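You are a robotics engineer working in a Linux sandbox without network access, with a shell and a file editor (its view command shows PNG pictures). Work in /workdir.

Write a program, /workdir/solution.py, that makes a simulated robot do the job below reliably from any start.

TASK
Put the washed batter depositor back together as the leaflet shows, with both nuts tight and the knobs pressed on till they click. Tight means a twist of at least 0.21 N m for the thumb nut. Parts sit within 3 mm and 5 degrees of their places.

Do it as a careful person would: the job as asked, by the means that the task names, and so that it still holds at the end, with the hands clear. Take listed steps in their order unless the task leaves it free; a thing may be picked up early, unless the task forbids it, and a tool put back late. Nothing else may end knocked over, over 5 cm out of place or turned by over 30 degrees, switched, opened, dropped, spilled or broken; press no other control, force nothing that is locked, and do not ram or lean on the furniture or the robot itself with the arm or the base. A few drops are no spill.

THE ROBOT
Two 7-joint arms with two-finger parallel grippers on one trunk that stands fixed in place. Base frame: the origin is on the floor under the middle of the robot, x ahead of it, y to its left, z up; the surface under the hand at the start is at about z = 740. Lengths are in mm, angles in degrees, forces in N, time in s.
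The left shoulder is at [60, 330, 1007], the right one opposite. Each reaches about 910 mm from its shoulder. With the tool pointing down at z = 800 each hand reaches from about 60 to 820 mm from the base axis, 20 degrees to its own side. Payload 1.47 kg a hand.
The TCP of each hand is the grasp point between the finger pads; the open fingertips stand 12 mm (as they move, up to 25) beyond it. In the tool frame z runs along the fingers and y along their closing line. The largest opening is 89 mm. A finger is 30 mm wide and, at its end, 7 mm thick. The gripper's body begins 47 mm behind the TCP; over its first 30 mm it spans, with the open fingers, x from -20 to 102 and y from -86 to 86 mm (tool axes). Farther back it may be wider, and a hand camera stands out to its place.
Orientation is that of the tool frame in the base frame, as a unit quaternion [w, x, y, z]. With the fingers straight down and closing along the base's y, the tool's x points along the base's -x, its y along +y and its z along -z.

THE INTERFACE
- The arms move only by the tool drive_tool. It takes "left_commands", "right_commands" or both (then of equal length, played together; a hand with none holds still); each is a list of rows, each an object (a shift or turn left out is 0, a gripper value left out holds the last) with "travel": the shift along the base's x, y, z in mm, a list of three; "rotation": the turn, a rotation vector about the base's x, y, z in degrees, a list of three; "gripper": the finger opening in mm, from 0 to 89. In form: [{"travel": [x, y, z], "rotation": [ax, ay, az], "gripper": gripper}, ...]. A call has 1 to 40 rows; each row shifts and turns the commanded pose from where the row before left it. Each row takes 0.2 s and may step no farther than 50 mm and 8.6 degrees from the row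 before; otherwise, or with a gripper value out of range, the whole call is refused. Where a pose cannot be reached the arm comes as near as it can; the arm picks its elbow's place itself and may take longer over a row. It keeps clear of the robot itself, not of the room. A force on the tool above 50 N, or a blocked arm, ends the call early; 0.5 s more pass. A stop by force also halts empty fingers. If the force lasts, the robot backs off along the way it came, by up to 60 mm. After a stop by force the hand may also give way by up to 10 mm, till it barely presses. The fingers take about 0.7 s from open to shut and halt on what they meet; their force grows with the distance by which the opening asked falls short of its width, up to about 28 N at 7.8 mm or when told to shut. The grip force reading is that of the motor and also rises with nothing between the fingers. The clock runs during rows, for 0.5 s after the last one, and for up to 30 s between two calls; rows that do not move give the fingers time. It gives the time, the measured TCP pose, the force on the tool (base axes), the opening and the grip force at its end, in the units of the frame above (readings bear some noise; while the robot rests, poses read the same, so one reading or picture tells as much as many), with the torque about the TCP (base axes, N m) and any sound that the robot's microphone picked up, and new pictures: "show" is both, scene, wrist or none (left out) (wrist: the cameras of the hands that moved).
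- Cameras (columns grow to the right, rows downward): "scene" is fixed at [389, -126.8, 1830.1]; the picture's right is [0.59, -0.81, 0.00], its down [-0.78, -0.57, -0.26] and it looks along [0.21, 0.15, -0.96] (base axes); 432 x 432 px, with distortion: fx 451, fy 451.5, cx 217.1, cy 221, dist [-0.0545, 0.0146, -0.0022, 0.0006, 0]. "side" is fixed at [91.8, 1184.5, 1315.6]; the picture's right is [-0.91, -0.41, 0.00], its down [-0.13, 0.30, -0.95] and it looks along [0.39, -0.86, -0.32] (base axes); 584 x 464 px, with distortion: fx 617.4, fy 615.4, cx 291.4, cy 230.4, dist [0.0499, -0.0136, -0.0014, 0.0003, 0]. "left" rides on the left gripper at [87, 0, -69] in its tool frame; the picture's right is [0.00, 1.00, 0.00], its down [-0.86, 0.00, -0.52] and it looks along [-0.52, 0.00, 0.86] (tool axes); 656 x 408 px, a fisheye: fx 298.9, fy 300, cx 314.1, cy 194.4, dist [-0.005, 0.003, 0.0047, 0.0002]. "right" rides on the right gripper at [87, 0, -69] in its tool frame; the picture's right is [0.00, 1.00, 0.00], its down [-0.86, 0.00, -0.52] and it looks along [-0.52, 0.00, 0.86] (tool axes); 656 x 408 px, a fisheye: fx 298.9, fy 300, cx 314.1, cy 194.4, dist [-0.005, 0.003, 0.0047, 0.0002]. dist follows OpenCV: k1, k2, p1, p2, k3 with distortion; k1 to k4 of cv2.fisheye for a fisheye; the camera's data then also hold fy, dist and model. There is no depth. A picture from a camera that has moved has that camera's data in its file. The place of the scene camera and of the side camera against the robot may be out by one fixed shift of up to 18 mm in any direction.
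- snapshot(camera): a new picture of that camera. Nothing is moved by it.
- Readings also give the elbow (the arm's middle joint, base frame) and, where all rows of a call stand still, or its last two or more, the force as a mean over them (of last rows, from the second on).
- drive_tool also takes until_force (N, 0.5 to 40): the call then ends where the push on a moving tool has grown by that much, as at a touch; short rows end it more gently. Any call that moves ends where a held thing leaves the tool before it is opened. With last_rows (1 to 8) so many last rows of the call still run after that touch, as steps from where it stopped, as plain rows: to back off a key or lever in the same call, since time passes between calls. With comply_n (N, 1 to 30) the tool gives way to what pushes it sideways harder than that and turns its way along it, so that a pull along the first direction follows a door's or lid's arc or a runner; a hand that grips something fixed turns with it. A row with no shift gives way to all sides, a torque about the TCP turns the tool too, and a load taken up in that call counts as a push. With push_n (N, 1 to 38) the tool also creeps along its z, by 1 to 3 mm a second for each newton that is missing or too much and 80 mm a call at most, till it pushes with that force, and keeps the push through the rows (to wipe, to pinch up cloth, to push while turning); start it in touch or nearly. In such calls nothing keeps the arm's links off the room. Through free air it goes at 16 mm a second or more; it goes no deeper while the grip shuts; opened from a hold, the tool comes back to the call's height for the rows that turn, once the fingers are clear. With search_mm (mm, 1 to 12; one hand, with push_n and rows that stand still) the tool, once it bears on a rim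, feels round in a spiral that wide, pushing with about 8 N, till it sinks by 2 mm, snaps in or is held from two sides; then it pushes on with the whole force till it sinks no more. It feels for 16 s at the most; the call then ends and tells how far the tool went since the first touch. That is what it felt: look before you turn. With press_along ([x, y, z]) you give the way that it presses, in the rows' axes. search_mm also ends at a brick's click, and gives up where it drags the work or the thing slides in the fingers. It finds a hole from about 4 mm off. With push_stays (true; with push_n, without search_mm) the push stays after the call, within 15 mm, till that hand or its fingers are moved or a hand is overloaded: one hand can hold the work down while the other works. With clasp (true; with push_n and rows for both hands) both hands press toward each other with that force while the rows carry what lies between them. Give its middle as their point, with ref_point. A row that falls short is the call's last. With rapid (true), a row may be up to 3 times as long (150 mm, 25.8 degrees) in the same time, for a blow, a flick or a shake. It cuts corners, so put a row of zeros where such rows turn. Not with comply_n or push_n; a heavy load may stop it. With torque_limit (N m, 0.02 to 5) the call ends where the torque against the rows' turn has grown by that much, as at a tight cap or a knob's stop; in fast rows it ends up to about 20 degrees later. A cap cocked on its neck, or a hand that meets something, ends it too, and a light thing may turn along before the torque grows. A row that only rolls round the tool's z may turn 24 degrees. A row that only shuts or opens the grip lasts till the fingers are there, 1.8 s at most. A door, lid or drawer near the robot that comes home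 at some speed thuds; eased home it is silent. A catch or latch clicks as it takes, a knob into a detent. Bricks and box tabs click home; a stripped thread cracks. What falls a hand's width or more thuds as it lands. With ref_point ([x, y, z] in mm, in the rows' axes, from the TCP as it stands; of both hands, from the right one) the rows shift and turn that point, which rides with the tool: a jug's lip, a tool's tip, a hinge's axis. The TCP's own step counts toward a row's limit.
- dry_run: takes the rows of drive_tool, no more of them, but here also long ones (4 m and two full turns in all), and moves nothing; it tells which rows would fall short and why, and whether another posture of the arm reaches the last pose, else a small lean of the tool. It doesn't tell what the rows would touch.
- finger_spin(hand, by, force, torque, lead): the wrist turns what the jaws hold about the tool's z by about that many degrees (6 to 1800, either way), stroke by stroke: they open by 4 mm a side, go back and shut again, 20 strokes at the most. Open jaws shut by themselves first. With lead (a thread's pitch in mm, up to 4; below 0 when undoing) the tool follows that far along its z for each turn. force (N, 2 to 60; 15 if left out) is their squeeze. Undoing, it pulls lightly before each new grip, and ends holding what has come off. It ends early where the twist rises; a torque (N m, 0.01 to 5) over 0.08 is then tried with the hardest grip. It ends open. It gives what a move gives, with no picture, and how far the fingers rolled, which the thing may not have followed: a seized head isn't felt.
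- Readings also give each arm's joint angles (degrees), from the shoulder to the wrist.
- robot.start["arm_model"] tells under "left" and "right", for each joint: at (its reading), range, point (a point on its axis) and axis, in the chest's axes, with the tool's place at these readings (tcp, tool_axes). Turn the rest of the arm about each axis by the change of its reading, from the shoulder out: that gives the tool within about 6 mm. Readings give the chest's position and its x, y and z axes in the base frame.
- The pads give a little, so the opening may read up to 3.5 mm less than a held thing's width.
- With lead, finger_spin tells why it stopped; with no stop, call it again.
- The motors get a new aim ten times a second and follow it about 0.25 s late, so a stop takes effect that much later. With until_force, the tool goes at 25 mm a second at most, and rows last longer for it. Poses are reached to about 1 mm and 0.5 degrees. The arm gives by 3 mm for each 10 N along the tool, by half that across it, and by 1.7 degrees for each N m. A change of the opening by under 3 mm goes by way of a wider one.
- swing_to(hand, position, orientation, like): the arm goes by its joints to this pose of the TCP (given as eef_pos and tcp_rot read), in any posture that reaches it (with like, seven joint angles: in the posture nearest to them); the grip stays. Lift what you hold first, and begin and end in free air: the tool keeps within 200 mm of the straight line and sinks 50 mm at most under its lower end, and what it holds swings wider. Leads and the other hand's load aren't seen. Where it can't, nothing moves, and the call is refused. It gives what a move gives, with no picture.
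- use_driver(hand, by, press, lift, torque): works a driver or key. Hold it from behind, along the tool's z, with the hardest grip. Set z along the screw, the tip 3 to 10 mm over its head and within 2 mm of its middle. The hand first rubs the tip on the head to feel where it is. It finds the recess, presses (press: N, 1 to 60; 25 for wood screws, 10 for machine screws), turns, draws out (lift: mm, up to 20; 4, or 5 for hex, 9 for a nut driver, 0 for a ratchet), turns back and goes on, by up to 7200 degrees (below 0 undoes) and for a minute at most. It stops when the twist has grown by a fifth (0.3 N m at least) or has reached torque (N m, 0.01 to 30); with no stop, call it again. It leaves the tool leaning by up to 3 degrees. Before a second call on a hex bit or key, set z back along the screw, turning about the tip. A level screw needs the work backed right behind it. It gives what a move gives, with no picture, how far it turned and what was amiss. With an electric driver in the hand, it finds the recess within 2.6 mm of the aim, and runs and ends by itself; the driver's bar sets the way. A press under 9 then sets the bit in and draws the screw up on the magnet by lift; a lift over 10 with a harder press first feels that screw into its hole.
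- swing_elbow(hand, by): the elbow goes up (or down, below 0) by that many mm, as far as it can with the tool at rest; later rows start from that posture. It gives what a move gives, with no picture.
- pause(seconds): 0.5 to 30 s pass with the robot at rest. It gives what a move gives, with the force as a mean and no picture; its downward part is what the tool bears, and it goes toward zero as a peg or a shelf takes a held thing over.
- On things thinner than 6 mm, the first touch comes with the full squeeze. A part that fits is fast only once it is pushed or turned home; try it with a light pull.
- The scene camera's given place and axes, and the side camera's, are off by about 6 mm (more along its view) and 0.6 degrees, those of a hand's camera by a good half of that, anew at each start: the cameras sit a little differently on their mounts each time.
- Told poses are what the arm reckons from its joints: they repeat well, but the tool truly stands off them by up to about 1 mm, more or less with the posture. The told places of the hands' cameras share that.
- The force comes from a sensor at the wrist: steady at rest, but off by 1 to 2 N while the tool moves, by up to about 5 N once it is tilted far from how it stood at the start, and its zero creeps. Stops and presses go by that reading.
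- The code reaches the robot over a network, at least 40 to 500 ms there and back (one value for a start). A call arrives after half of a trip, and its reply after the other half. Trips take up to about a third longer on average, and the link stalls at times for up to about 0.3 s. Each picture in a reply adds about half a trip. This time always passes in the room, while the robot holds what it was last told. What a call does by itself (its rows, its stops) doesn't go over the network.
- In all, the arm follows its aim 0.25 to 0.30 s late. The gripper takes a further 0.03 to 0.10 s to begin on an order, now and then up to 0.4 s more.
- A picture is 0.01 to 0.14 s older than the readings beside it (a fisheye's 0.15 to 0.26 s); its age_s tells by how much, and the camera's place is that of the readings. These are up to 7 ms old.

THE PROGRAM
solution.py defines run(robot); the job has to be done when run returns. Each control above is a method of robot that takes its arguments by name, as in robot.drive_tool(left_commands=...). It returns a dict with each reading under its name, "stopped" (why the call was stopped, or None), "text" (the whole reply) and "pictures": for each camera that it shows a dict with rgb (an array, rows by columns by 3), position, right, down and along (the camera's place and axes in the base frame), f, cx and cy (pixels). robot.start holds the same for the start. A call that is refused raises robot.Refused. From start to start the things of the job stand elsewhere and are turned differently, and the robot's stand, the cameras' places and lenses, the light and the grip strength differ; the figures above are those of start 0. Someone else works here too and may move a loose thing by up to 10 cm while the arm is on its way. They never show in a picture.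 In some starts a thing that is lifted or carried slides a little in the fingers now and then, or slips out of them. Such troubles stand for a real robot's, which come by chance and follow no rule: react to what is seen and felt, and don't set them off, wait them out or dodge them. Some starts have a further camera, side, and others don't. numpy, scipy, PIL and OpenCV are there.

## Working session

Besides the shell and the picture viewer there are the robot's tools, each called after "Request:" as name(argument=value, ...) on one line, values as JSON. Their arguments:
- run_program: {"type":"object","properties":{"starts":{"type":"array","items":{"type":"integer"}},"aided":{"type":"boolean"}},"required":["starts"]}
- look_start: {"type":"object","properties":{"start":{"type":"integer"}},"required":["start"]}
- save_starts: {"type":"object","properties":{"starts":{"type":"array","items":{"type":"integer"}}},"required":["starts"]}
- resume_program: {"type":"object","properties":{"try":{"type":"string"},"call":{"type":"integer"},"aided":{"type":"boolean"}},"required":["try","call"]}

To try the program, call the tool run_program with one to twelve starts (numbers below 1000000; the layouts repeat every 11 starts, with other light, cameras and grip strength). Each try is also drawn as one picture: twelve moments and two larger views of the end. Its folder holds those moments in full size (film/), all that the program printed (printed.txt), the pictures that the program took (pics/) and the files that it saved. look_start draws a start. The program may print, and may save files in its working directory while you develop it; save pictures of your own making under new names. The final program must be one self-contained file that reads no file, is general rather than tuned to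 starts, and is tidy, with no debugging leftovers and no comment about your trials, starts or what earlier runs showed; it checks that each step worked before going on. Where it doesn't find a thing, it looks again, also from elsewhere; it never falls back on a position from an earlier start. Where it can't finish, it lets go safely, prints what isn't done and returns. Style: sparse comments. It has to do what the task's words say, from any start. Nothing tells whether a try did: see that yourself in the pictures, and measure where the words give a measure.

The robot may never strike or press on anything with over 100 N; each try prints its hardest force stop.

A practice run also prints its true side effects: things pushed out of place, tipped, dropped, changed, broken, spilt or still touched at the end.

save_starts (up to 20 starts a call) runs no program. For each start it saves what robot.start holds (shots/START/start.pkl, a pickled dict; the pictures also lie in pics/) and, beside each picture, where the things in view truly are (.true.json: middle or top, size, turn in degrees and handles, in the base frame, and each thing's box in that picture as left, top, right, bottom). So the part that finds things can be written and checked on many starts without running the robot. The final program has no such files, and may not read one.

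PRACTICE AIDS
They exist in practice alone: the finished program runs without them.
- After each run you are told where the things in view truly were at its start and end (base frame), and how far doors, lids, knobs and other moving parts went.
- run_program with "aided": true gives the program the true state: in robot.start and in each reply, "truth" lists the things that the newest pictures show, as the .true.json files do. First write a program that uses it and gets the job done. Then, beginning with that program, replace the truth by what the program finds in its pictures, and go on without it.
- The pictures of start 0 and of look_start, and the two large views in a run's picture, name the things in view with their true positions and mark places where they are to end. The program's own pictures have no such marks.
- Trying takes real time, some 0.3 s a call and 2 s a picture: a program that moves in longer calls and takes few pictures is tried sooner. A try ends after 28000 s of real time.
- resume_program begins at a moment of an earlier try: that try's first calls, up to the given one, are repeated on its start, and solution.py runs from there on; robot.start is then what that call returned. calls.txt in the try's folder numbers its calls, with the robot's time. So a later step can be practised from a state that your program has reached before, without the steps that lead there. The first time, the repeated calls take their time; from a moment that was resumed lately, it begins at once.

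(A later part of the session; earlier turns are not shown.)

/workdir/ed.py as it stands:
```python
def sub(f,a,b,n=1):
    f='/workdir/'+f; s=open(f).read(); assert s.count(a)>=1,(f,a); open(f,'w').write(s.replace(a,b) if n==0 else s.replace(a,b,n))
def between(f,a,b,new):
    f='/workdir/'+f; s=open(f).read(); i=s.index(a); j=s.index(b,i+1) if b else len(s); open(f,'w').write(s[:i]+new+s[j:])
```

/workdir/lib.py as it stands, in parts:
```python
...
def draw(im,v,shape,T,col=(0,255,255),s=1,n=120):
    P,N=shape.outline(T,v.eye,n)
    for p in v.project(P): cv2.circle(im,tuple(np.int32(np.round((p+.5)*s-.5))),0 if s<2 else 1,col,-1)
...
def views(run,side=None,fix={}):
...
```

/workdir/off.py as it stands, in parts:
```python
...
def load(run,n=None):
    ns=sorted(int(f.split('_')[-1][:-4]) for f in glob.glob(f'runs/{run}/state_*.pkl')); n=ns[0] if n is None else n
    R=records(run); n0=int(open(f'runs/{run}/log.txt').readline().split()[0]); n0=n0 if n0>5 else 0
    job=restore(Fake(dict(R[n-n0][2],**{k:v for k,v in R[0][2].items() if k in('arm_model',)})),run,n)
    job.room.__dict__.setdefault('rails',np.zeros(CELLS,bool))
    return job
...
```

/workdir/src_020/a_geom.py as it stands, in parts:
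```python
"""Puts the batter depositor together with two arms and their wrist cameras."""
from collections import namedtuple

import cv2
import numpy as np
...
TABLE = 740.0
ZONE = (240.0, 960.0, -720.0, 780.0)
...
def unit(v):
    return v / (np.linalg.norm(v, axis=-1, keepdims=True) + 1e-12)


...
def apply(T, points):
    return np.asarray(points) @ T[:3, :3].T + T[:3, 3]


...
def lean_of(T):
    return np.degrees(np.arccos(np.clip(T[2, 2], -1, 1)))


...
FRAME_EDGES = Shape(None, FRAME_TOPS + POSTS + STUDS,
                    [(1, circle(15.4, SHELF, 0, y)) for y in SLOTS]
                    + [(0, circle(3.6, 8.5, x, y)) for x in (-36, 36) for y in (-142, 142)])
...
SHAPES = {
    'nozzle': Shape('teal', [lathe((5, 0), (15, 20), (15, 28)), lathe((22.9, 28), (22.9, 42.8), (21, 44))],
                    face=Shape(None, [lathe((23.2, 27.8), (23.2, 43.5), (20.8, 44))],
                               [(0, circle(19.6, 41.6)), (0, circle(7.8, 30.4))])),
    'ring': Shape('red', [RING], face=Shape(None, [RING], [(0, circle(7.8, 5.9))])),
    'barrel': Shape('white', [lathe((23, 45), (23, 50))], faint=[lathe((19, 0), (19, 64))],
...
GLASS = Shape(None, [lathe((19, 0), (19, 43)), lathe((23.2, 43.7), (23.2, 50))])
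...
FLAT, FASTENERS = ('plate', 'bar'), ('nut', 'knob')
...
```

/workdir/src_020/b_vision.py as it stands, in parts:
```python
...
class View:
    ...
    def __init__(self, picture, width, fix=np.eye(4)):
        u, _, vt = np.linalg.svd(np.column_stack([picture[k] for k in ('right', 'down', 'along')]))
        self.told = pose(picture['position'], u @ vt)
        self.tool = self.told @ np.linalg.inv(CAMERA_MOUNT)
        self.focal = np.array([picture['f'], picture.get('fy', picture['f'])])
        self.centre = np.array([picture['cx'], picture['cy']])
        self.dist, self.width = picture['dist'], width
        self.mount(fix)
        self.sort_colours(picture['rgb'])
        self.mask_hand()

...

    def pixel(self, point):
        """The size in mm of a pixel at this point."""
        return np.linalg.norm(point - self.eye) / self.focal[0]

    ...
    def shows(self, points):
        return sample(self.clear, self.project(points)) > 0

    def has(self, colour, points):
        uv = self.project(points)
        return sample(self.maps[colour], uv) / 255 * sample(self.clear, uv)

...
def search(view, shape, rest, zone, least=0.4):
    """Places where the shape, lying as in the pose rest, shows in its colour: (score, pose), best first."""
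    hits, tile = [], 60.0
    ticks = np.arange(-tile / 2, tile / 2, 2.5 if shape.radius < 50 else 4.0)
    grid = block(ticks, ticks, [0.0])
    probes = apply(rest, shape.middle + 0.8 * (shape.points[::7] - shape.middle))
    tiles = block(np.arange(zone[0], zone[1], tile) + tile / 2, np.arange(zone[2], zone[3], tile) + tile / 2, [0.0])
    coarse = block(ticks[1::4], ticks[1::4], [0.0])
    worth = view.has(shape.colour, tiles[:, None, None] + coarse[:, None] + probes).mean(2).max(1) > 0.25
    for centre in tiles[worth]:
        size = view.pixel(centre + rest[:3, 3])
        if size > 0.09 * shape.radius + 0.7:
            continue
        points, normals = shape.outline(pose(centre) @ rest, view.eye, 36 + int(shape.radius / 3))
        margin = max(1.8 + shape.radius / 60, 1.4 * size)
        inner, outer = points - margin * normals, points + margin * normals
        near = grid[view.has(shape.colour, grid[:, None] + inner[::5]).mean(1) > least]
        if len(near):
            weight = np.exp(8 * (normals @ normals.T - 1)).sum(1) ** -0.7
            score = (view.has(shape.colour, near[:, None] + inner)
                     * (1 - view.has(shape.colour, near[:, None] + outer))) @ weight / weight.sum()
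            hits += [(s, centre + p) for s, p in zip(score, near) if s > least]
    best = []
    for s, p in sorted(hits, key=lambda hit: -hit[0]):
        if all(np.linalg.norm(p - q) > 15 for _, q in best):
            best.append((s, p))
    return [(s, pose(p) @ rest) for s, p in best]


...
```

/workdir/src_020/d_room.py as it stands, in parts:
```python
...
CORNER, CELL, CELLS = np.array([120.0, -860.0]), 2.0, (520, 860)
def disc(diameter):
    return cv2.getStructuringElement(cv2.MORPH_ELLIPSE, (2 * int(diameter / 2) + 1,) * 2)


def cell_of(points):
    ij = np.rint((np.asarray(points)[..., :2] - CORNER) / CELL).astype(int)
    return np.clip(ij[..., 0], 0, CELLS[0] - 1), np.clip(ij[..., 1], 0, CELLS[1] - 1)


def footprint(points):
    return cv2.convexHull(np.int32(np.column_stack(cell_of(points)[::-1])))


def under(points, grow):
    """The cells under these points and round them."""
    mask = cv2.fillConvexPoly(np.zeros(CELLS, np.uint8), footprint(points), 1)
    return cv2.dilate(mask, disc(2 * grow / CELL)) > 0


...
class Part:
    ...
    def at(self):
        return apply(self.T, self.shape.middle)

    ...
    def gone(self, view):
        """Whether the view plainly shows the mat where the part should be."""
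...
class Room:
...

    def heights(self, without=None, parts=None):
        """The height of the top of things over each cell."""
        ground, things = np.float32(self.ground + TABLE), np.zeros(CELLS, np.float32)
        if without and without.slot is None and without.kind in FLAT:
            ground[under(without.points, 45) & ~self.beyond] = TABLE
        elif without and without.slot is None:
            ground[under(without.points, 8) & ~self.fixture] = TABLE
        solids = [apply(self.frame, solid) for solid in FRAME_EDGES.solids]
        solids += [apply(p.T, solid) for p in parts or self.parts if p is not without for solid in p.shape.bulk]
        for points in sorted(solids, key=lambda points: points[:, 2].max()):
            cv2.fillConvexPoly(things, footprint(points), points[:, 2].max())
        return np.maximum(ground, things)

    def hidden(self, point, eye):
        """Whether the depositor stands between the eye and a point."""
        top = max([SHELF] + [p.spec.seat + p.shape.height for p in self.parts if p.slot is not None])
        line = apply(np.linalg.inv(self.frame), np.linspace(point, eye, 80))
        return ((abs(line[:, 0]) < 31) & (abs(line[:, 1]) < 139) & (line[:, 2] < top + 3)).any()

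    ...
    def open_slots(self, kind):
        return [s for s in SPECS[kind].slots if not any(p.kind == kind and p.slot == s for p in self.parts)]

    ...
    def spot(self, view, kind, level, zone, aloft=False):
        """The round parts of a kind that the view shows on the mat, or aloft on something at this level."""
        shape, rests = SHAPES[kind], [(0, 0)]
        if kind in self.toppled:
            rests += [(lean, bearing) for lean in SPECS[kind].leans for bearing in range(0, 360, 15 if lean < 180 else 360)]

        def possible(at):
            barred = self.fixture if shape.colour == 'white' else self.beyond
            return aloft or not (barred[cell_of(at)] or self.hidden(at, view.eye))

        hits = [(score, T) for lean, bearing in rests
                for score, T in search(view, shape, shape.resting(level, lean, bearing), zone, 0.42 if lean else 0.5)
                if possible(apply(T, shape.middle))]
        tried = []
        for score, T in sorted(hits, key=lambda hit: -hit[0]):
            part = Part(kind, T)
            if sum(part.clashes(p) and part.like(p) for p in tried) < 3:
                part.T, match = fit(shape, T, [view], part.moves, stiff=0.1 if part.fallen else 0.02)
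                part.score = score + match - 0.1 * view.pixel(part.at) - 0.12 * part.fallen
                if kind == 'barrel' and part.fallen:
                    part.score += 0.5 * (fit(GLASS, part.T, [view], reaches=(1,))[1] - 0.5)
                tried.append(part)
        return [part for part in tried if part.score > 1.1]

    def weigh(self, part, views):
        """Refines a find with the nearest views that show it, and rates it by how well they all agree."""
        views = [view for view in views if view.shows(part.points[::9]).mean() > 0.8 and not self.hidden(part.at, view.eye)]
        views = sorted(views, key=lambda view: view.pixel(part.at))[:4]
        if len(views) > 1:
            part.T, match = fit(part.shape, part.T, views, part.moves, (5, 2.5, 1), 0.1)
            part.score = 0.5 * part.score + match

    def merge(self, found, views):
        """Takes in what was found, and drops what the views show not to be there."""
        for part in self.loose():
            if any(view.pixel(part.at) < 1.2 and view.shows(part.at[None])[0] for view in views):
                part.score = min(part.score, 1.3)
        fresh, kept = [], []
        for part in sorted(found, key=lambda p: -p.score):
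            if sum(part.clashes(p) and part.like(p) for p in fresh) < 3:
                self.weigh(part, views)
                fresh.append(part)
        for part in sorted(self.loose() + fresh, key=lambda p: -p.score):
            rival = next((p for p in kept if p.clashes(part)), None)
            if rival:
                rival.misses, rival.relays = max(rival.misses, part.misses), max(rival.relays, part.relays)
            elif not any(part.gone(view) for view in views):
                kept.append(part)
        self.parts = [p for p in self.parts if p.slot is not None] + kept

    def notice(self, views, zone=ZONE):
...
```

```bash
cd /workdir && cat src/g_job.py dev.py
```

```text
# ---------------------------------------------------------------- the job

NUT_TORQUE = 0.3


def squared(part, tool):
    """A part's pose in the tool frame once the pads have centred and squared it."""
    H = np.linalg.inv(tool) @ part.T
    grip, axis = apply(H, UP * part.spec.grip) * [1, 0, 1], unit(H[:3, 2] * [1, 0, 1])
    x = np.array([0, np.sign(H[1, 0]), 0.0]) if part.kind in FLAT else np.cross([0, -1.0, 0], axis)
    return pose(grip - axis * part.spec.grip, np.column_stack([x, np.cross(axis, x), axis]))


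def apart(shape, A, B):
    return np.linalg.norm(apply(A, shape.all_points) - apply(B, shape.all_points), axis=1).max()


class Job(Robot):
    # ---- choosing

    def choose(self, parts, slots, avoid=None, wanted=lambda plan: True):
        """The cheapest plan that can be carried out for one of the parts, or None."""
        maps = {part: self.room.heights(part) for part in parts}
        options = [plan for part in parts for plan in plans(maps[part], self.arms, part, slots)]

        def rank(plan):
            return plan.cost + 0.8 * leftover(options, plan, slots) - 2 * (plan.part.at[0] > self.room.frame[0, 3])

        for plan in sorted(filter(wanted, options), key=rank)[:30]:
            heights = maps[plan.part]
            if plan.slot is None:
                plan = plan._replace(place=self.parking(plan.arm, plan.part, plan.grip, heights, slots, avoid), avoid=avoid)
            if plan.place is None:
                continue
            arm, start, goal = plan.arm, raised(plan.pick, 30), raised(plan.place, plan.part.spec.entry + 18)
            poses = route(arm, heights, start, goal, self.outline(plan.grip.width, plan.part, np.linalg.inv(plan.grip.tool)), True)
            if poses and arm.can(arm.sweep([arm.tool, raised(plan.pick, LIFT), plan.pick], 60) + poses[::2] + [plan.place]):
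                log('plan', plan.part.kind, plan.part.at, round(lean_of(plan.part.T)), arm.side, plan.cost, np.array(tool_angles(plan.pick)), plan.opening, plan.slot, np.array(tool_angles(plan.place)), plan.grip.lean, plan.place[:2, 3] if plan.slot is None else '')
                return plan
        return None

    def parking(self, arm, part, grip, heights, slots=(), avoid=None):
        """A tool pose that sets a part down on the mat, in reach of an arm that also reaches the slots."""
        def reached(other, at):
            return strain(other, pose(at) @ BEARINGS @ pose(turn=tool_axes(0, 0)), LIFT).min() < 1.5

        space, level = Space(heights), arm.frame[2, 3]
        takers = [a for a in self.arms if any(reached(a, seat_of(a, part.kind, s)[:3, 3]) for s in slots)] or self.arms
        for spot in self.free_spots((520, 0), heights):
            useless = not part.fallen and np.linalg.norm((spot - part.at)[:2]) < 30
            if useless or avoid is not None and np.linalg.norm((spot - avoid)[:2]) < 130:
                continue
            if any(reached(other, spot + UP * level) for other in takers):
                cost, place = placing(space, arm, part.kind, grip, pose(spot) @ part.shape.resting(level, grip.lean), False)
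                if cost < 4:
                    return place
        return None

    def make_room(self, part):
        """A plan that moves a neighbour away from a part that can't be taken, or None."""
        room = self.room
        near = sorted((p for p in room.loose() if p is not part and p.kind not in FLAT), key=part.distance)
        near = [p for p in near if part.distance(p) < 130 + part.shape.radius]
        for gone in [[p] for p in near] + [near]:
            if gone and plans(room.heights(part, [p for p in room.parts if p not in gone]), self.arms, part, part.spec.slots):
                plan = self.choose(gone, (), part.at)
                if plan:
                    return plan
        return None

    def way_to(self, parts, slots):
        """A plan for one of the parts; failing that after a closer look, one that makes room for it."""
        plan = self.choose(parts, slots)
        for part in parts:
            if plan is None:
                views = [view for side in (-45, 45) for view in self.look_down(part.at + [0, side, 0])]
                self.room.notice(views, zone_round(part.at, 160))
                for same in filter(part.clashes, self.room.loose(part.kind)):
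                    plan = plan or self.choose([same], slots) or self.make_room(same)
        return plan

    def walled_in(self):
        """A plan that brings forward a part that the growing depositor would make hard to take, or None."""
        order = list(SPECS)
        for part in self.room.loose():
            x, y, _ = apply(np.linalg.inv(self.room.frame), part.at)
            if part.kind in FLAT + ('nozzle',) or part.misses or part.relays or x < -130 or abs(y) > 240:
                continue
            before = order[:order.index(part.kind)]
            then = [Part(k, seat_of(self.arms[0], k, s), slot=s) for k in before for s in SPECS[k].slots]
            then += [Part(part.kind, seat_of(self.arms[0], part.kind, s), slot=s) for s in part.spec.slots[1:]]
            then += [p for p in self.room.loose() if p.kind not in before]
            later = min([plan.cost for plan in plans(self.room.heights(part, then), self.arms, part, part.spec.slots)], default=99)
            plan = self.way_to([part], ()) if later > 40 else self.choose([part], ()) if later > 11 else None
            if plan and plan.cost < later - 3:
                log('  walled in', later)
                return plan
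        return None

    # ---- taking

    def sight(self, arm, part, views):
        """Measures a loose part's pose. Gives it and the share of its edges that agree."""
        shape, T = part.shape if part.fallen else part.shape.face, part.T
        lowest = part.points[:, 2].min() - arm.frame[2, 3]
        for level in (0, REST_TOP):
            if abs(lowest - level) < 2.5:
                T = raised(T, level - lowest)
        T, match = fit(shape, T, views, part.moves, (6, 3, 1.5, 0.7))
        across = unit(np.cross(UP + [0.01, 0, 0], T[:3, 2]))
        turns = np.eye(3) if part.kind in FLAT else [across, np.cross(across, T[:3, 2])]
        moves = np.vstack([np.eye(6)[:3], np.hstack([np.zeros_like(turns), turns])])
        free, better = fit(shape, T, views, moves, (5, 3, 1.5, 0.7), stiff=0.3)
        log('  sight', len(views), T[:3, 3], match, 'free', free[:3, 3], lean_of(free), better)
        if len(views) > 1 and better > match + (0.03 if part.fallen else 0.2):
            return free, better
        return T, max(match, better - 0.1)

    def approach(self, plan):
        """Looks at the part from above. Gives the view and the part as it is now known."""
        arm, part = plan.arm, plan.part
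        self.travel(arm, raised(plan.pick, LIFT), plan.opening)
        view = self.look(arm)
        self.room.notice([view], zone_round(part.at, 160))
        same = [p for p in self.room.loose(part.kind) if p.clashes(part)]
        if same:
            T, match = self.sight(arm, same[0], [view])
            if match > 0.45:
                same[0].T, same[0].score = T, 1 + match
                return view, same[0]
            same[0].misses += 1
        raise Trouble('it is not where it was')

    def take(self, plan, slots):
        arm = plan.arm
        first, part = self.approach(plan)
        part.misses += 1
        plan = self.choose(self.room.loose(part.kind) if slots else [part], slots, plan.avoid, lambda p: (p.arm, p.part) == (arm, part))
        if plan is None:
            raise Trouble('there is no room for the fingers')
        tips = apply(plan.pick, block((-15, 15), [0], [fingertip(plan.opening)]))[:, 2].min()
        hover = part.points[:, 2].max() + 12 - tips
        self.travel(arm, raised(plan.pick, LIFT if apart(part.shape, plan.pick, raised(arm.tool, -LIFT)) > 10 else hover), plan.opening)
        arm.glide(raised(plan.pick, hover))
        pick, second = plan.pick, arm.look()
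        T, match = self.sight(arm, part, [first, second])
        if match > 0.45 and fit(part.shape if part.fallen else part.shape.face, T, [second], reaches=(1,))[1] > 0.35:
            moved = T @ np.linalg.inv(part.T)
            pick = moved @ pick if part.fallen or part.kind in FLAT else pose(apply(moved, part.at) - part.at) @ pick
            part.T = T
        elif part.gone(second) or not Space(self.room.heights(part)).blind(pick[None], part.at)[0]:
            raise Trouble('it has moved')
        arm.settle(raised(pick, hover), 0.7)
        if arm.shift(-UP * (hover - 3.5), 5, until_force=5):
            raise Trouble('the fingers met something')
        if part.kind == 'ring':
            arm.shift(-UP * 12, 1.2, until_force=2.5)
        else:
            arm.settle(pick, 0.7)
        arm.grip(plan.grip.width - (3 if part.kind == 'ring' else 12 if part.fallen else 9))
        log('  grip', part.kind, arm.width, arm.reading('grasp_force'), (arm.tool - pick)[:3, 3])
        if not arm.opening + 1.3 < arm.width < plan.grip.width + 2.5:
            raise Trouble('the grip missed')
        view = arm.look()
        held = squared(part, view.tool)
        seen, match = self.in_hand(part, view, held)
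        self.load = Load(part, plan.grip, seen if match > 0.6 and apart(part.shape, seen, held) > 3 else held, seen)
        self.room.vacate(part)
        for slot in slots:
            if part.kind in FASTENERS and not part.fallen and np.linalg.norm((seat_of(arm, part.kind, slot) - part.T)[:2, 3]) < 4:
                return plan._replace(slot=slot, place=None)
        if arm.rise(30, 8, until_force=15):
            raise Trouble('it is stuck')
        part.misses -= 1
        return plan

    def in_hand(self, part, view, held):
        """Measures a held part's pose in the tool frame."""
        x, y, z = view.tool[:3, :3].T
        moves = np.array([np.r_[x, 0, 0, 0], np.r_[z, 0, 0, 0], np.r_[0, 0, 0, y], np.r_[0.3 * y, 0, 0, 0]])
        T, match = fit(part.shape.face, view.tool @ held, [view], moves, (4, 2, 1, 0.5), stiff=1.0)
        seen = np.linalg.inv(view.tool) @ T
        log('  in hand', apply(seen, part.shape.middle) - apply(held, part.shape.middle), turn_of(seen[:3, :3] @ held[:3, :3].T)[1], match)
        return seen, match

    def check_load(self, arm):
        """Makes sure that the part is still held, and follows it if it has slid in the fingers."""
        part, grip, held, before = self.load
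        view = arm.look()
        if arm.width < arm.opening + 1:
            raise Trouble('it slipped from the fingers')
        seen, match = self.in_hand(part, view, before)
        if match > 0.5 and apart(part.shape, seen, before) > 2.5:
            log('  SLID')
            self.load = Load(part, grip, seen @ np.linalg.inv(before) @ held, seen)

    # ---- setting down and fitting

    def release(self, arm, T, slot):
        part = self.load.part
        self.load, part.T, part.slot, part.score = None, T, slot, 1.3
        arm.grip(max(arm.width, part.spec.width) + 7)
        arm.rise(45)

    def set_down(self, arm, place):
        part = self.load.part
        self.travel(arm, raised(place, 30))
        self.check_load(arm)
        gap = apply(arm.tool @ self.load.held, part.shape.all_points)[:, 2].min() - arm.frame[2, 3]
        arm.shift(-UP * max(gap - 7, 0), 12)
        arm.shift(-UP * 16, 1.3, until_force=3)
        T = arm.tool @ self.load.held
        if part.kind not in FLAT and lean_of(T) < 25:
            T = pose((*T[:2, 3], arm.frame[2, 3]))
        part.relays += 1
        self.release(arm, T, None)
        self.room.notice([self.look(arm)], zone_round(part.at, 120))

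    def lower(self, arm, goal, force=6.0):
        """Lowers the load to its place, feeling for it if need be. Tells whether it got there."""
        arm.shift(-UP * max((arm.tool - goal)[2, 3] + 6, 2), 1.5, until_force=force)
        log('  lowered', (arm.tool - goal)[:3, 3], arm.reading('wrist_force'))
        if (arm.tool - goal)[2, 3] > 2.5:
            arm.drive([{}], push_n=10, search_mm=4, press_along=[0, 0, -1])
            log('  searched', (arm.tool - goal)[:3, 3], arm.reading('wrist_force'))
        return (arm.tool - goal)[2, 3] < 2.5

    def drop_in(self, arm, goal):
        """The ring is let go at the rim of the nozzle's cup, where the fingers can't follow."""
        arm.shift(-UP * 10, 1.2, until_force=3)
        log('  lowered', (arm.tool - goal)[:3, 3], arm.reading('wrist_force'))
        return True

    def press_on(self, arm, goal):
        arm.clicked = False
        arm.shift(-UP * ((arm.tool - goal)[2, 3] + 7), 1.5, until_force=6)
        log('  lowered', (arm.tool - goal)[:3, 3], arm.reading('wrist_force'))
        if not arm.clicked and (arm.tool - goal)[2, 3] > 8:
            arm.drive([{}], push_n=10, search_mm=4, press_along=[0, 0, -1])
        for force in (12, 20):
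            if not arm.clicked and (arm.tool - goal)[2, 3] < 8:
                arm.shift(-UP * 15, 1.0, until_force=force)
                log('  pressed', (arm.tool - goal)[:3, 3], arm.reading('wrist_force'))
        return arm.clicked or (arm.tool - goal)[2, 3] < 1

    def screw_on(self, arm, goal):
        """Starts the thread with a half turn, tries it with a pull, and spins the nut down till it is tight."""
        if not self.lower(arm, raised(goal, 8), 4):
            return False
        rows = int(np.clip((arm.limits[6, 1] - 20 - arm.reading('joint angles')[6]) / 15, 1, 12))
        arm.drive([dict(rotation=[0, 0, -15])] * rows, push_n=4, press_along=[0, 0, -1], torque_limit=0.3)
        low = arm.tool[2, 3]
        log('  turned', (arm.tool - goal)[:3, 3], arm.reading('torque'))
        arm.shift(UP * 7, 0.7, until_force=7)
        log('  pulled', (arm.tool - goal)[:3, 3], arm.reading('wrist_force'))
        if arm.tool[2, 3] > low + 2.5:
            return False
        arm.drive([{}], push_n=1, press_along=[0, 0, -1])
        for _ in range(7):
            self.last = self.robot.finger_spin(hand=arm.side, by=1800, lead=1.25, torque=NUT_TORQUE)
            log('  spun', (arm.tool - goal)[:3, 3], self.last['stopped'])
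            if self.last['stopped']:
                break
        if 'torque' not in (self.last['stopped'] or ''):
            raise Trouble('the nut did not tighten')
        return True

    def fit_in(self, plan):
        """Brings the load to its slot and makes it fast. A plan with no place has it on the slot already."""
        arm, part = plan.arm, plan.part
        seat, planned = seat_of(arm, part.kind, plan.slot), (arm.tool if plan.place is None else plan.place) @ self.load.held
        if part.kind in FLAT:
            seat = seat if seat[:3, 0] @ planned[:3, 0] > 0 else seat @ HALF_TURN
        else:
            seat = pose(seat[:3, 3], spin(UP * np.degrees(np.arctan2(planned[1, 0], planned[0, 0]))))
        way = {'ring': self.drop_in, 'nut': self.screw_on, 'knob': self.press_on}.get(part.kind, self.lower)
        for attempt in range(3):
            if attempt or plan.place is not None:
                self.travel(arm, raised(seat @ np.linalg.inv(self.load.held), part.spec.entry + 18))
                self.check_load(arm)
                start = raised(seat @ np.linalg.inv(self.load.held), part.spec.entry + 4)
                arm.glide(start)
                arm.settle(start)
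            goal = seat @ np.linalg.inv(self.load.held)
            if way(arm, goal):
                self.release(arm, seat, plan.slot)
                return self.confirm(arm, part)
            if arm.rise(part.spec.entry + 18 - (arm.tool - goal)[2, 3], 4, until_force=25):
                raise Trouble('it is stuck')
        raise Trouble('it does not go into its place')

    def confirm(self, arm, part):
        """Looks whether a part that was let go sits at its seat."""
        def home(views):
            T = self.room.in_slot(part.kind, part.T, views) if views else None
            return T is not None and abs((T - part.T)[2, 3]) < 2.5

        if not home([arm.look()]) and not home(self.look_down(part.at)):
            self.room.parts.remove(part)
            self.room.toppled.add(part.kind)
            raise Trouble('it does not sit in its place')

    # ---- the whole

    def recover(self, kind):
        """Gets the hand free and empty after trouble, and looks at what is there now."""
        arm, load = self.busy, self.load
        if arm is None:
            return
        where = arm.tool[:3, 3]
        if load and arm.opening + 1 < arm.width < load.grip.width + 2.5:
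            arm.rise(25, 6, until_force=20)
            place = self.parking(arm, load.part, load.grip, self.room.heights(load.part))
            if place is not None:
                return self.set_down(arm, place)
        if load:
            self.load = None
            self.room.parts.remove(load.part)
            self.room.toppled.add(load.part.kind)
            self.last = self.robot.pause(seconds=2)
        if arm.width < 80:
            arm.grip(arm.width + 8)
        arm.rise(np.clip(TABLE + 160 - where[2], 10, 90), until_force=15)
        self.room.notice([self.look(arm)], zone_round(where, 200))
        self.seek(load.part.kind if load else kind, where)

    def advance(self, kind):
        """Does the next thing toward fitting a part of this kind."""
        slots = self.room.open_slots(kind)
        if all(p.misses > 1 for p in self.room.loose(kind)):
            self.seek(kind, self.room.frame[:3, 3] + [120, 0, 0])
        plan = self.walled_in() if len(slots) == len(SPECS[kind].slots) else None
        plan = plan or self.way_to(self.room.loose(kind), slots)
        if plan is None:
            raise Trouble('it was not found, or there is no way to take it')
        plan = self.take(plan, slots if plan.part.kind == kind else ())
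        if plan.slot is None:
            self.set_down(plan.arm, plan.place)
        else:
            self.fit_in(plan)

    def assemble(self):
        for kind in SPECS:
            if self.room.missing(kind):
                self.seek(kind, self.room.frame[:3, 3] + [120, 0, 0])
        for kind in SPECS:
            tries = 0
            while self.room.open_slots(kind):
                checkpoint(self, kind)
                left = len(self.room.open_slots(kind))
                try:
                    self.advance(kind)
                except Trouble as trouble:
                    log('TROUBLE', trouble)
                    for _ in range(3):
                        try:
                            self.recover(kind)
                            break
                        except Trouble as again:
                            log('TROUBLE again', again)
                tries = 0 if len(self.room.open_slots(kind)) < left else tries + 1
                if tries > 12:
                    raise Trouble(f'a {kind} could not be fitted')
        self.park()


# ---- dev harness
import pickle as _pk, sys as _sys, traceback as _tb, time as _tm
class _Rec:
    def __init__(s, robot):
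        s.r, s.start, s.Refused, s.n, s.f = robot, robot.start, robot.Refused, 0, open('rec.pkl', 'wb')
        s.keep('start', {}, robot.start)
    def keep(s, name, kw, r):
        if isinstance(r, dict):
            r = dict(r); r['pictures'] = {c: dict(p, rgb=cv2.imencode('.png', p['rgb'], [cv2.IMWRITE_PNG_COMPRESSION, 1])[1]) for c, p in (r.get('pictures') or {}).items()}
        _pk.dump((name, kw, r), s.f); s.f.flush()
    def __getattr__(s, name):
        def call(**kw):
            s.n += 1
            try: r = getattr(s.r, name)(**kw)
            except s.Refused as e:
                s.keep(name, kw, str(e)); log('REFUSED', name, e); raise
            s.keep(name, kw, r)
            h = kw.get('hand') or ('left' if 'left_commands' in kw else 'right')
            if h + '_eef_pos' in r:
                rows = kw.get(h + '_commands') or []
                extra = [l for l in r['text'].split('\n') if l and not l.startswith(('left', 'right', 'chest', 'clock'))]
                o = {k: v for k, v in kw.items() if not k.endswith('commands') and k not in ('hand', 'position', 'orientation', 'like')}
                log('   ', name[:5], h[0], len(rows), o or '', r[h + '_eef_pos'], 'F', r[h + '_wrist_force'], 'w', r[h + '_width'], r[h + '_grasp_force'], 'E', int(r[h + '_elbow'][1]), r['stopped'] or '', extra or '')
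            return r
        return call
_LOG = [None, None]
def log(*a):
    if _LOG[0] is None: _LOG[0] = open('log.txt', 'w')
    with np.printoptions(precision=2, suppress=True, linewidth=200):
        print(_LOG[1].n if _LOG[1] else 0, *[round(float(x), 2) if isinstance(x, (float, np.floating)) else x for x in a], file=_LOG[0]); _LOG[0].flush()
def recorded(robot):
    _LOG[1] = _Rec(robot); return _LOG[1]

_STOP = [None]
def _dump(o):
    d = dict(o.__dict__)
    for k in ('robot', 'last'): d.pop(k, None)
    return d
def checkpoint(job, kind):
    import types
    arms = [{k: v for k, v in a.__dict__.items() if k not in ('robot', 'job')} for a in job.arms]
    room = {k: v for k, v in job.room.__dict__.items() if k not in ('voxels', 'parts')}
    parts = [{k: v for k, v in p.__dict__.items() if k not in ('shape', 'spec')} for p in job.room.parts]
    rest = {k: v for k, v in job.__dict__.items() if k not in ('robot', 'last', 'arms', 'room', 'views', 'load', 'busy')}
    views = [dict({k: v for k, v in w.__dict__.items()}, image=np.uint8(np.clip(w.image * 80, 0, 255))) for w in job.views]
    import gzip
    n = _LOG[1].n
    _pk.dump((arms, room, parts, rest, job.arms.index(job.busy) if job.busy else None, job.robot.start['arm_model']), gzip.open('state_%d.pkl' % n, 'wb', 1))
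    if not _STOP[0] or _STOP[0] != [id(w) for w in job.views]:
        _STOP[0] = [id(w) for w in job.views]; _pk.dump(views, gzip.open('views_%d.pkl' % n, 'wb', 1))
    log('CHECKPOINT', kind, len(job.room.open_slots(kind)), job.last['clock'])
    if UNTIL == kind: raise SystemExit
def restore(robot, run, n):
    import gzip, glob
    arms, room, parts, rest, busy, model = _pk.load(gzip.open('/workdir/runs/%s/state_%d.pkl' % (run, n)))
    job = Job.__new__(Job); job.__dict__.update(rest); job.robot = robot; job.last = robot.start; job.load = None
    robot.start.setdefault('arm_model', model)
    job.arms = tuple(Arm.__new__(Arm) for a in arms)
    for a, d in zip(job.arms, arms): a.__dict__.update(d); a.robot = robot; a.job = job
    job.room = Room(room['frame']); job.room.__dict__.update(room)
    for d in parts:
        p = Part(d['kind'], d['T']); p.__dict__.update(d); job.room.parts.append(p)
    job.busy = None if busy is None else job.arms[busy]
    k = max(m for m in (int(f.split('_')[-1][:-4]) for f in glob.glob('/workdir/runs/%s/views_*.pkl' % run)) if m <= n)
    job.views = []
    for d in _pk.load(gzip.open('/workdir/runs/%s/views_%d.pkl' % (run, k))):
        w = View.__new__(View); w.__dict__.update(d); w.image = np.float32(w.image) / 80; job.views.append(w)
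    return job
def run(robot):
    robot = recorded(robot); t0 = _tm.process_time()
    try:
        if RESUME:
            robot.n = RESUME[1]; job = restore(robot, *RESUME)
        else:
            job = Job(robot); job.survey()
        job.assemble()
    except SystemExit: log('exit')
    except Exception: log(_tb.format_exc()); print(_tb.format_exc()[-600:])
    log('cpu', _tm.process_time() - t0)
```

```bash
cd /workdir && cat lib.py off.py P.py w3.py ed.py S L C; ls runs | tail -20; df -h /workdir | tail -1
```

```text
import glob
exec('\n'.join(open(f).read() for f in sorted(glob.glob('/workdir/src/[a-y]_*.py'))))
import pickle,time,sys
def log(*a): print(*a)
def checkpoint(*a): pass
from mont import mont
np.set_printoptions(precision=2,suppress=True,linewidth=170)
def bgr(v,gain=130): return np.uint8(np.clip(v.image[...,::-1]*gain,0,255))
def draw(im,v,shape,T,col=(0,255,255),s=1,n=120):
    P,N=shape.outline(T,v.eye,n)
    for p in v.project(P): cv2.circle(im,tuple(np.int32(np.round((p+.5)*s-.5))),0 if s<2 else 1,col,-1)
def classes(v):
    o=np.zeros(v.image.shape)
    for k,c in dict(red=(0,0,255),yellow=(0,255,255),teal=(0,200,0),white=(255,255,255),dark=(160,0,160),mat=(120,60,0)).items(): o+=v.maps[k][...,None]/255*c
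    return np.uint8(np.clip(o,0,255)*(.4+.6*v.clear[...,None]))
def records(run):
    f=open(f'/workdir/runs/{run}/rec.pkl','rb'); out=[]
    while True:
        try: n,kw,r=pickle.load(f)
        except EOFError: return out
        out.append((n,kw,r))
def decoded(r):
    if not isinstance(r,dict): return r
    r=dict(r); r['pictures']={c:dict(p,rgb=cv2.imdecode(p['rgb'],1)) for c,p in r['pictures'].items()}; return r
def views(run,side=None,fix={}):
    out=[]
    for i,(n,kw,r) in enumerate(records(run)):
        if isinstance(r,dict):
            for c in r['pictures']:
                if c in('left','right') and side in(None,c):
                    v=View(decoded(r)['pictures'][c],r[c+'_width'],fix.get(c,np.eye(4))); v.side=c; v.call=i; v.r=r; out.append(v)
    return out
from u1 import *
import types,json
from w1 import truth
G=globals()
exec(open('dev.py').read().split('def restore')[1].split('def run(')[0].join(['def restore','']),G); _pk=pickle
NAMES={'nozzle':'nozzle','seal ring':'ring','barrel':'barrel','piston':'piston','knob':'knob','clamp plate':'plate','push bar':'bar'}
class Fake:
    class Refused(Exception): pass
    def __init__(s,start): s.start=start
def load(run,n=None):
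    ns=sorted(int(f.split('_')[-1][:-4]) for f in glob.glob(f'runs/{run}/state_*.pkl')); n=ns[0] if n is None else n
    R=records(run); n0=int(open(f'runs/{run}/log.txt').readline().split()[0]); n0=n0 if n0>5 else 0
    job=restore(Fake(dict(R[n-n0][2],**{k:v for k,v in R[0][2].items() if k in('arm_model',)})),run,n)
    job.room.__dict__.setdefault('rails',np.zeros(CELLS,bool))
    return job
def compare(job,s):
    left=list(job.room.loose()); out=[]
    for t in truth(s):
        k=NAMES[t['name']]; c=np.array(t['centre'])
        m=[p for p in left if p.kind==k and np.linalg.norm((p.at-c)[:2])<14]
        if not m: out.append(f'MISSING {k} {c} tilt {t["tilt"]}'); continue
        left.remove(m[0]); e=np.linalg.norm((m[0].at-c)[:2])
        if e>3.5 or abs(lean_of(m[0].T)-t['tilt'])>8 or m[0].score<1.3: out.append(f'{k} e={e:.1f} lean {lean_of(m[0].T):.0f}/{t["tilt"]} s={m[0].score:.2f}')
    out+=[f'+{p.kind} {p.at.round()[:2]} {lean_of(p.T):.0f} {p.score:.2f}' for p in left]
    return '; '.join(out)
# P.py run call... : raw pictures (and class maps with -c) of these calls
from off import *
run=glob.glob('runs/'+sys.argv[1]+'*')[-1][5:] if not glob.glob('runs/'+sys.argv[1]) else sys.argv[1]
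R=records(run); n0=int(open(f'runs/{run}/log.txt').readline().split()[0]); n0=n0 if n0>5 else 0
ims=[]
for n in [int(a) for a in sys.argv[2:] if a[0]!='-']:
    r=decoded(R[n-n0][2])
    for c in r['pictures']:
        if c in('left','right'):
            im=r['pictures'][c]['rgb'][...,::-1].copy(); cv2.putText(im,f'{n} {c}',(5,20),0,.6,(0,255,255),2); ims.append(im)
            if '-c' in sys.argv: ims.append(classes(View(r['pictures'][c],r[c+'_width'])))
if len(ims)%2: ims.append(ims[0]*0)
cv2.imwrite('v/p.png',np.vstack([np.hstack(ims[i:i+2]) for i in range(0,len(ims),2)]))
from off import *
for s in map(int,sys.argv[1:]):
    job=load(f'018_start{s}'); t=time.time(); job.room.notice(job.views); t1=time.time()-t
    print(s,round(t1),job.room.toppled,compare(job,s).replace('MISSING plate','P').replace('MISSING bar','B'),flush=True)
    pickle.dump([(p.kind,p.T,p.score) for p in job.room.parts],open(f'v/parts{s}.pkl','wb'))
def sub(f,a,b,n=1):
    f='/workdir/'+f; s=open(f).read(); assert s.count(a)>=1,(f,a); open(f,'w').write(s.replace(a,b) if n==0 else s.replace(a,b,n))
def between(f,a,b,new):
    f='/workdir/'+f; s=open(f).read(); i=s.index(a); j=s.index(b,i+1) if b else len(s); open(f,'w').write(s[:i]+new+s[j:])
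#!/bin/bash
# S runprefix: troubles of each run in a batch
for r in runs/$1*; do echo "== $r $(tail -1 $r/log.txt)"; grep "TROUBLE\|SLID\|REFUSED\|Error\|searched\|pressed" $r/log.txt | cut -c1-${3:-90} | head -${2:-14}; done
#!/bin/bash
# L run [n]: brief log
r=$(ls -d runs/$1* | tail -1)
grep -v "^[0-9]*     \|^  \|flat \[\|^$" $r/log.txt | cut -c1-170 | tail -${2:-60}
#!/bin/bash
# C run from to: all lines for calls from..to
r=$(ls -d runs/$1* | tail -1)
awk -v a=$2 -v b=${3:-99999} '$1+0>=a && $1+0<=b' $r/log.txt | sed -e 's/the force on the tool changed by as much as was asked; the commanded pose now lies on the row.s line, as far along as the tool got/TOUCH/g' -e 's/\["stopped in row[^"]*TOUCH"\]//' | cut -c1-330
018_start0
018_start1
018_start10
018_start2
018_start3
018_start4
018_start5
018_start6
018_start7
018_start8
018_start9
019_start2
020_start22
020_start23
020_start25
020_start26
020_start27
020_start29
020_start30
020_start31
/dev/vda        252G  3.9G   78G   5% /
```

```bash
cd /workdir && ./C 020_start23 325 410 | grep -v "^[0-9]*     drive" | cut -c1-260 | head -60; python3 P.py 020_start23 340 344 349 403 -c
```

```text
326   sight 1 [807.77 253.15 740.65] 0.83 free [813.34 252.44 741.15] 6.58 0.76
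326 plan barrel [807.77 253.15 788.15] 0 left 5.2 [-15.  18.] 49 -62.0 [-105.04   18.  ] 0 
328   sight 2 [807.75 253.05 740.65] 0.77 free [812.32 251.54 742.22] 5.6 0.85
332   grip barrel 37.3 17.2 [-0.86 -0.04 -0.21]
333   in hand [-0.07 -0.18  0.33] 0.42 0.71
336 TROUBLE it slipped from the fingers
337     pause r 0 {'seconds': 2} [469.4, -330.6, 1089.6] F [-0.4, 0.0, -0.2] w 30.0 0.0 E -299  
343   in slot barrel [ 0.14 -0.56 -1.46] 0.32 0.48
343   in slot barrel [-0.13  1.57  0.31] 0.35 0.37
343   in slot barrel [-0.03 -0.11  7.6 ] 0.21 0.15
343   seek barrel [703.1  96.9] [(array([594.89, 559.43, 788.  ]), 0, np.float64(1.58)), (array([447.67, 295.6 , 788.  ]), 0, np.float64(1.35))]
345   in slot barrel [ 0.25 -0.05 -2.08] 0.19 0.2
345   in slot barrel [-0.42  0.23 11.02] 0.23 0.03
345   in slot barrel [0. 0. 0.] 0.0 0.0
345   seek barrel [790.  10.] [(array([594.89, 559.43, 788.  ]), 0, np.float64(1.58)), (array([447.67, 295.6 , 788.  ]), 0, np.float64(1.35))]
347   in slot barrel [-0.32 -0.21 10.94] 0.31 0.25
347   in slot barrel [0.03 0.08 3.64] 0.18 0.0
347   in slot barrel [ 0.07  0.14 -0.64] 0.08 0.19
347   seek barrel [790. 200.] [(array([594.89, 559.43, 788.  ]), 0, np.float64(1.58)), (array([447.67, 295.6 , 788.  ]), 0, np.float64(1.35))]
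349   seek barrel [590.  10.] [(array([594.89, 559.43, 788.  ]), 0, np.float64(1.58)), (array([447.67, 295.6 , 788.  ]), 0, np.float64(1.35)), (array([632.51,  82.19, 763.63]), 82, np.float64(1.1))]
349 CHECKPOINT barrel 3 753.2
349 plan barrel [632.51  82.19 763.63] 82 right 37.96 [-0.35 48.  ] 57 None [-37.5  48. ] 82.45 [430.34  58.95]
349 plan barrel [594.89 559.43 788.  ] 0 left 0.23 [-30.   0.] 49 0.0 [-127.54    0.  ] 0 
352   sight 1 [594.47 560.06 740.65] 0.71 free [599.44 557.38 741.02] 6.38 0.9
352 plan barrel [594.47 560.06 788.15] 0 left 4.0 [-30.   0.] 49 0.0 [-127.54    0.  ] 0 
354   sight 2 [594.96 559.72 740.65] 0.69 free [595.08 560.07 740.67] 0.45 0.69
357   grip barrel 38.1 17.3 [0.24 0.18 0.38]
358   in hand [0.16 0.04 0.13] 0.48 0.86
363   in hand [ 0.42  0.03 -0.48] 0.29 0.91
370   lowered [0.69 0.04 1.44] [-0.1  0.3  0. ]
373   in slot barrel [ 0.11 -0.56 -0.08] 0.66 0.94
373 CHECKPOINT barrel 2 807.5
373 plan barrel [447.67 295.6  788.  ] 0 left 0.11 [-112.5    0. ] 49 62.0 [-120.04    0.  ] 0 
376   sight 1 [449.25 294.14 740.65] 0.71 free [447.68 290.06 740.58] 5.23 0.88
376 plan barrel [449.25 294.14 788.15] 0 left 4.0 [-112.5    0. ] 49 62.0 [-120.04    0.  ] 0 
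378   sight 2 [449.   293.93 740.65] 0.71 free [449.18 294.49 740.17] 0.38 0.73
381   grip barrel 37.5 21.1 [-0.3  -0.23 -0.12]
382   in hand [0.02 0.03 0.17] 0.5 0.89
387   in hand [ 0.54 -0.04  2.68] 0.65 0.91
387   SLID
393   lowered [0.32 0.16 2.47] [ 0.5  0.2 -0.4]
396   in slot barrel [0.57 0.25 0.22] 0.66 0.93
396 CHECKPOINT barrel 1 849.6
396 plan barrel [632.51  82.19 763.63] 82 right 38.0 [-0.35 48.  ] 57 None [-37.5  48. ] 82.45 [420.34  48.95]
399     swing r 0  [618.8, 82.3, 914.1] F [-0.1, -0.3, -1.1] w 30.0 0.2 E -200  
400     swing r 0  [619.0, 81.8, 913.9] F [0.0, 0.0, -0.7] w 30.0 0.1 E -178  
403   sight 1 [586.6  100.8  766.19] 0.37 free [587.88 103.54 766.48] 90.07 0.6
403 plan barrel [634.09  99.84 765.58] 91 right 42.26 [-1.15 60.  ] 57 None [-37.5  60. ] 90.73 [418.68  49.92]
408   sight 2 [587.12 108.13 761.3 ] 0.33 free [586.81 114.83 758.59] 85.4 0.23
408 TROUBLE it has moved
```

View /workdir/v/p.png

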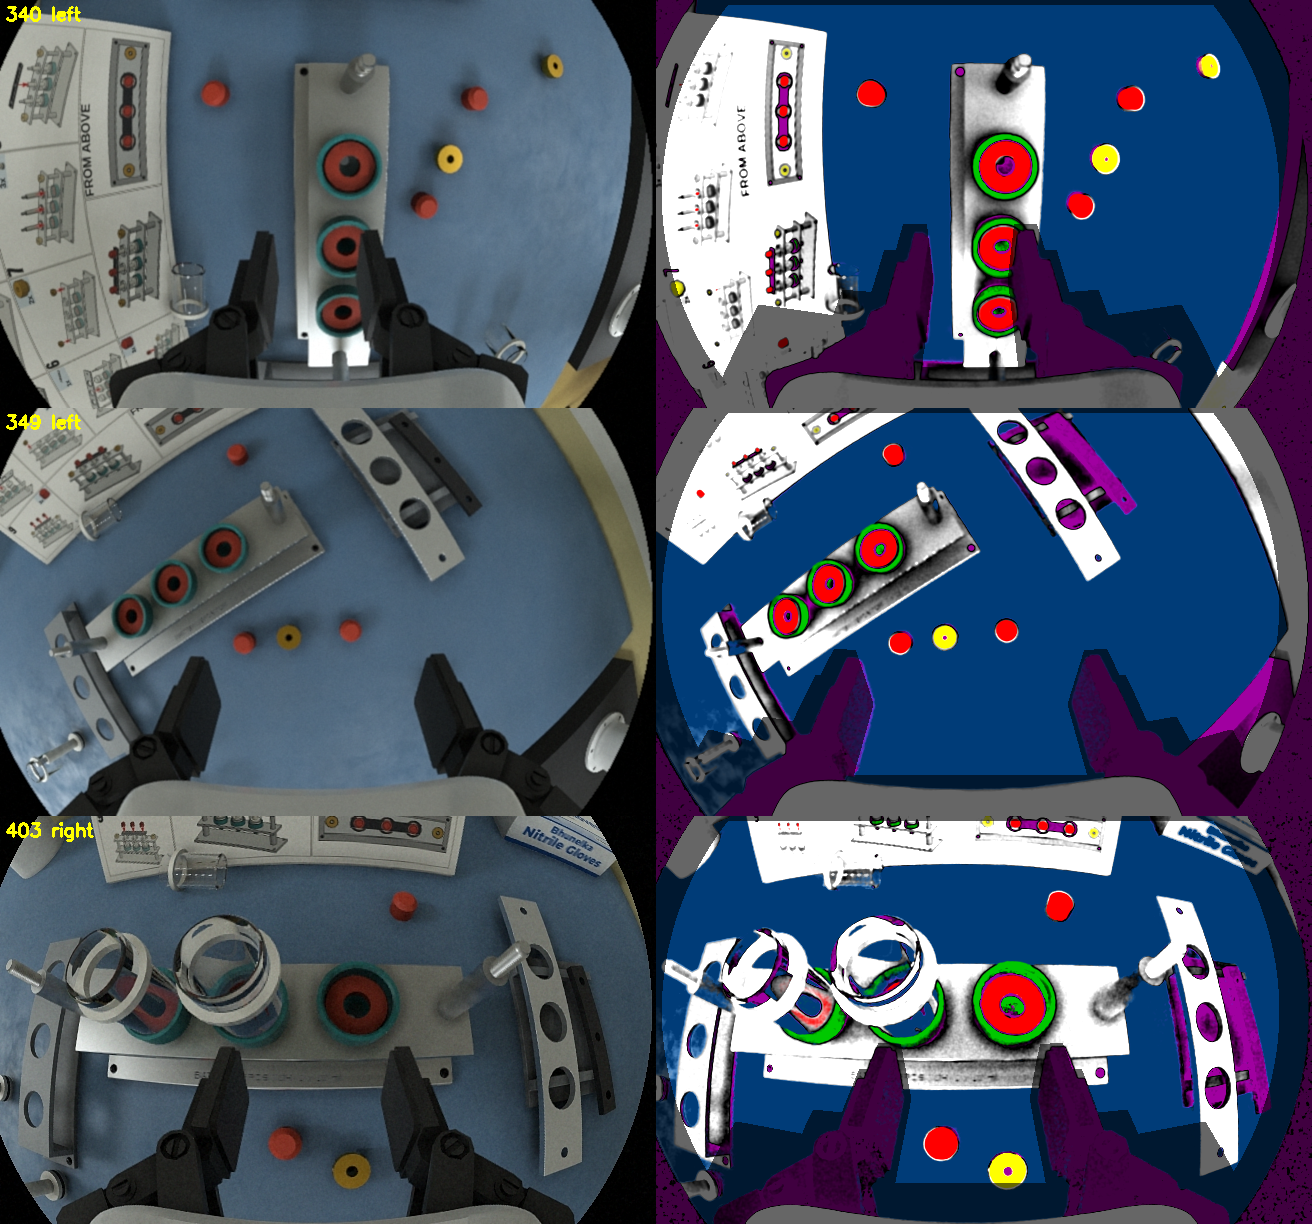

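```bash
cd /workdir && python3 - <<'E'
from ed import *
sub('src/a_geom.py','from collections import namedtuple\n','from collections import namedtuple\nfrom copy import copy\n')
sub('src/b_vision.py',"        self.dist, self.width = picture['dist'], width\n","        self.dist, self.width, self.plain = picture['dist'], width, None\n")
sub('src/b_vision.py','''    def pixel(self, point):''','''    def rays(self):
        """The directions, near enough, in which every second pixel looks."""
        q = (np.dstack(np.indices(self.clear.shape)[::-1, ::2, ::2]) + 0.5 - self.centre) / self.focal
        t = np.linalg.norm(q, axis=2, keepdims=True)
        return np.dstack([unit(q) * np.sin(t), np.cos(t)]) @ self.camera[:3, :3].T

    def pixel(self, point):''')
sub('src/b_vision.py','''            score = (view.has(shape.colour, near[:, None] + inner)
                     * (1 - view.has(shape.colour, near[:, None] + outer))) @ weight / weight.sum()
''','''            shown = view.shows(near[:, None] + inner) & view.shows(near[:, None] + outer)
            edge = view.has(shape.colour, near[:, None] + inner) * (1 - view.has(shape.colour, near[:, None] + outer))
            score = (edge * shown) @ weight / np.maximum(shown @ weight, 0.7 * weight.sum())
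''')
sub('src/b_vision.py',".mean(1) > least]",".mean(1) > 0.75 * least]")
between('src/d_room.py','    def heights(self','    def hidden(','''    def tops(self, parts):
        tops = np.full(CELLS, TABLE, np.float32)
        solids = [apply(self.frame, solid) for solid in FRAME_EDGES.solids] + [apply(p.T, solid) for p in parts for solid in p.shape.bulk]
        for points in sorted(solids, key=lambda points: points[:, 2].max()):
            cv2.fillConvexPoly(tops, footprint(points), points[:, 2].max())
        return tops

    def heights(self, without=None, parts=None):
        """The height of the top of things over each cell."""
        ground = np.float32(self.ground + TABLE)
        if without and without.slot is None and without.kind in FLAT:
            ground[under(without.points, 45) & ~self.beyond] = TABLE
        elif without and without.slot is None:
            ground[under(without.points, 8) & ~self.fixture] = TABLE
        return np.maximum(ground, self.tops([p for p in parts or self.parts if p is not without]))

    def suited(self, view, kind):
        """For a white part, the view without the pale things that it would not stand out against."""
        if SHAPES[kind].colour != 'white':
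            return view
        if view.plain is None:
            tops = np.where(self.beyond, 1, (self.ground - 10) * self.fixture) + TABLE
            tops = np.maximum(tops, self.tops([p for p in self.parts if p.kind in FLAT or p.slot is not None]))
            rays, pale = view.rays(), False
            rays = rays / np.maximum(-rays[..., 2:], 0.05)
            for z in np.arange(TABLE + 0.5, min(tops.max(), view.eye[2]), 6):
                pale = pale | (tops[cell_of(view.eye + rays * (view.eye[2] - z))] > z)
            view.plain = copy(view)
            view.plain.clear = view.clear * cv2.resize(cv2.erode(np.uint8(~pale), disc(3)), view.clear.shape[::-1])
        return view.plain

''')
sub('src/d_room.py','''        hits = [(score, T) for lean, bearing in rests''','''        view = view if aloft else self.suited(view, kind)
        hits = [(score, T) for lean, bearing in rests''')
sub('src/d_room.py','''        views = sorted(views, key=lambda view: view.pixel(part.at))[:4]
''','''        views = [self.suited(view, part.kind) for view in sorted(views, key=lambda view: view.pixel(part.at))[:4]]
''')
sub('src/d_room.py','''            elif not any(part.gone(view) for view in views):
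                kept.append(part)
''','''            elif not any(part.gone(view) for view in views):
                if part.score > 1.25 or sum(p.kind == part.kind for p in kept) < len(self.open_slots(part.kind)):
                    kept.append(part)
''')
sub('src/g_job.py','''        lowest = part.points[:, 2].min() - arm.frame[2, 3]
''','''        views = [self.room.suited(view, part.kind) if part.fallen else view for view in views]
        lowest = part.points[:, 2].min() - arm.frame[2, 3]
''')
sub('src/g_job.py','''            same[0].misses += 1
''','''            same[0].misses, same[0].score = same[0].misses + 1 + (match < 0.3), 1.0
''')
sub('dev.py',"w.image = np.float32(w.image) / 80;","w.image = np.float32(w.image) / 80; w.plain = None;")
sub('dev.py',"dict({k: v for k, v in w.__dict__.items()}, image","dict(w.__dict__, plain=None, image")
E
cat > w14.py <<'E'
from off import *
run='020_start23'; job=load(run,318) if 0 else None
ns=sorted(int(f.split('_')[-1][:-4]) for f in glob.glob(f'runs/{run}/state_*.pkl')); print(ns)
job=load(run,max(n for n in ns if n<340)); room=job.room
fix={a.side:a.fix for a in job.arms}
V=[v for v in views(run,None,fix) if v.call in (340,343,345,347,349,403)]
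room.toppled.add('barrel'); ims=[]
for v in V:
    t=time.time(); p=room.suited(v,'barrel'); t1=time.time()-t
    f=room.spot(v,'barrel',room.frame[2,3],ZONE); print(v.call,round(t1,2),round(time.time()-t,1),[(q.at.round(),round(lean_of(q.T)),round(np.degrees(np.arctan2(q.T[1,2],q.T[0,2]))),round(q.score,2)) for q in sorted(f,key=lambda q:-q.score)[:5]])
    im=np.uint8(bgr(v)*(0.45+0.55*p.clear[...,None]))
    for q in f[:3]: draw(im,v,GLASS,q.T)
    ims.append(im)
cv2.imwrite('v/h.png',np.vstack([np.hstack(ims[i:i+2]) for i in range(0,len(ims),2)]))
E
python3 w14.py
```

```text
[56, 81, 106, 127, 154, 179, 213, 221, 237, 256, 280, 300, 321, 349, 373, 396, 411, 428, 445, 463, 481, 499, 521, 547, 578, 605, 627, 649]
340 0.04 0.5 []
343 0.04 0.9 []
345 0.04 1.2 []
347 0.04 1.4 [(array([844., 222., 764.]), 88, -95, np.float64(1.18)), (array([845., 223., 764.]), 80, 87, np.float64(1.18)), (array([844., 222., 764.]), 88, -96, np.float64(1.13))]
349 0.04 0.8 []
403 0.04 1.6 []
```

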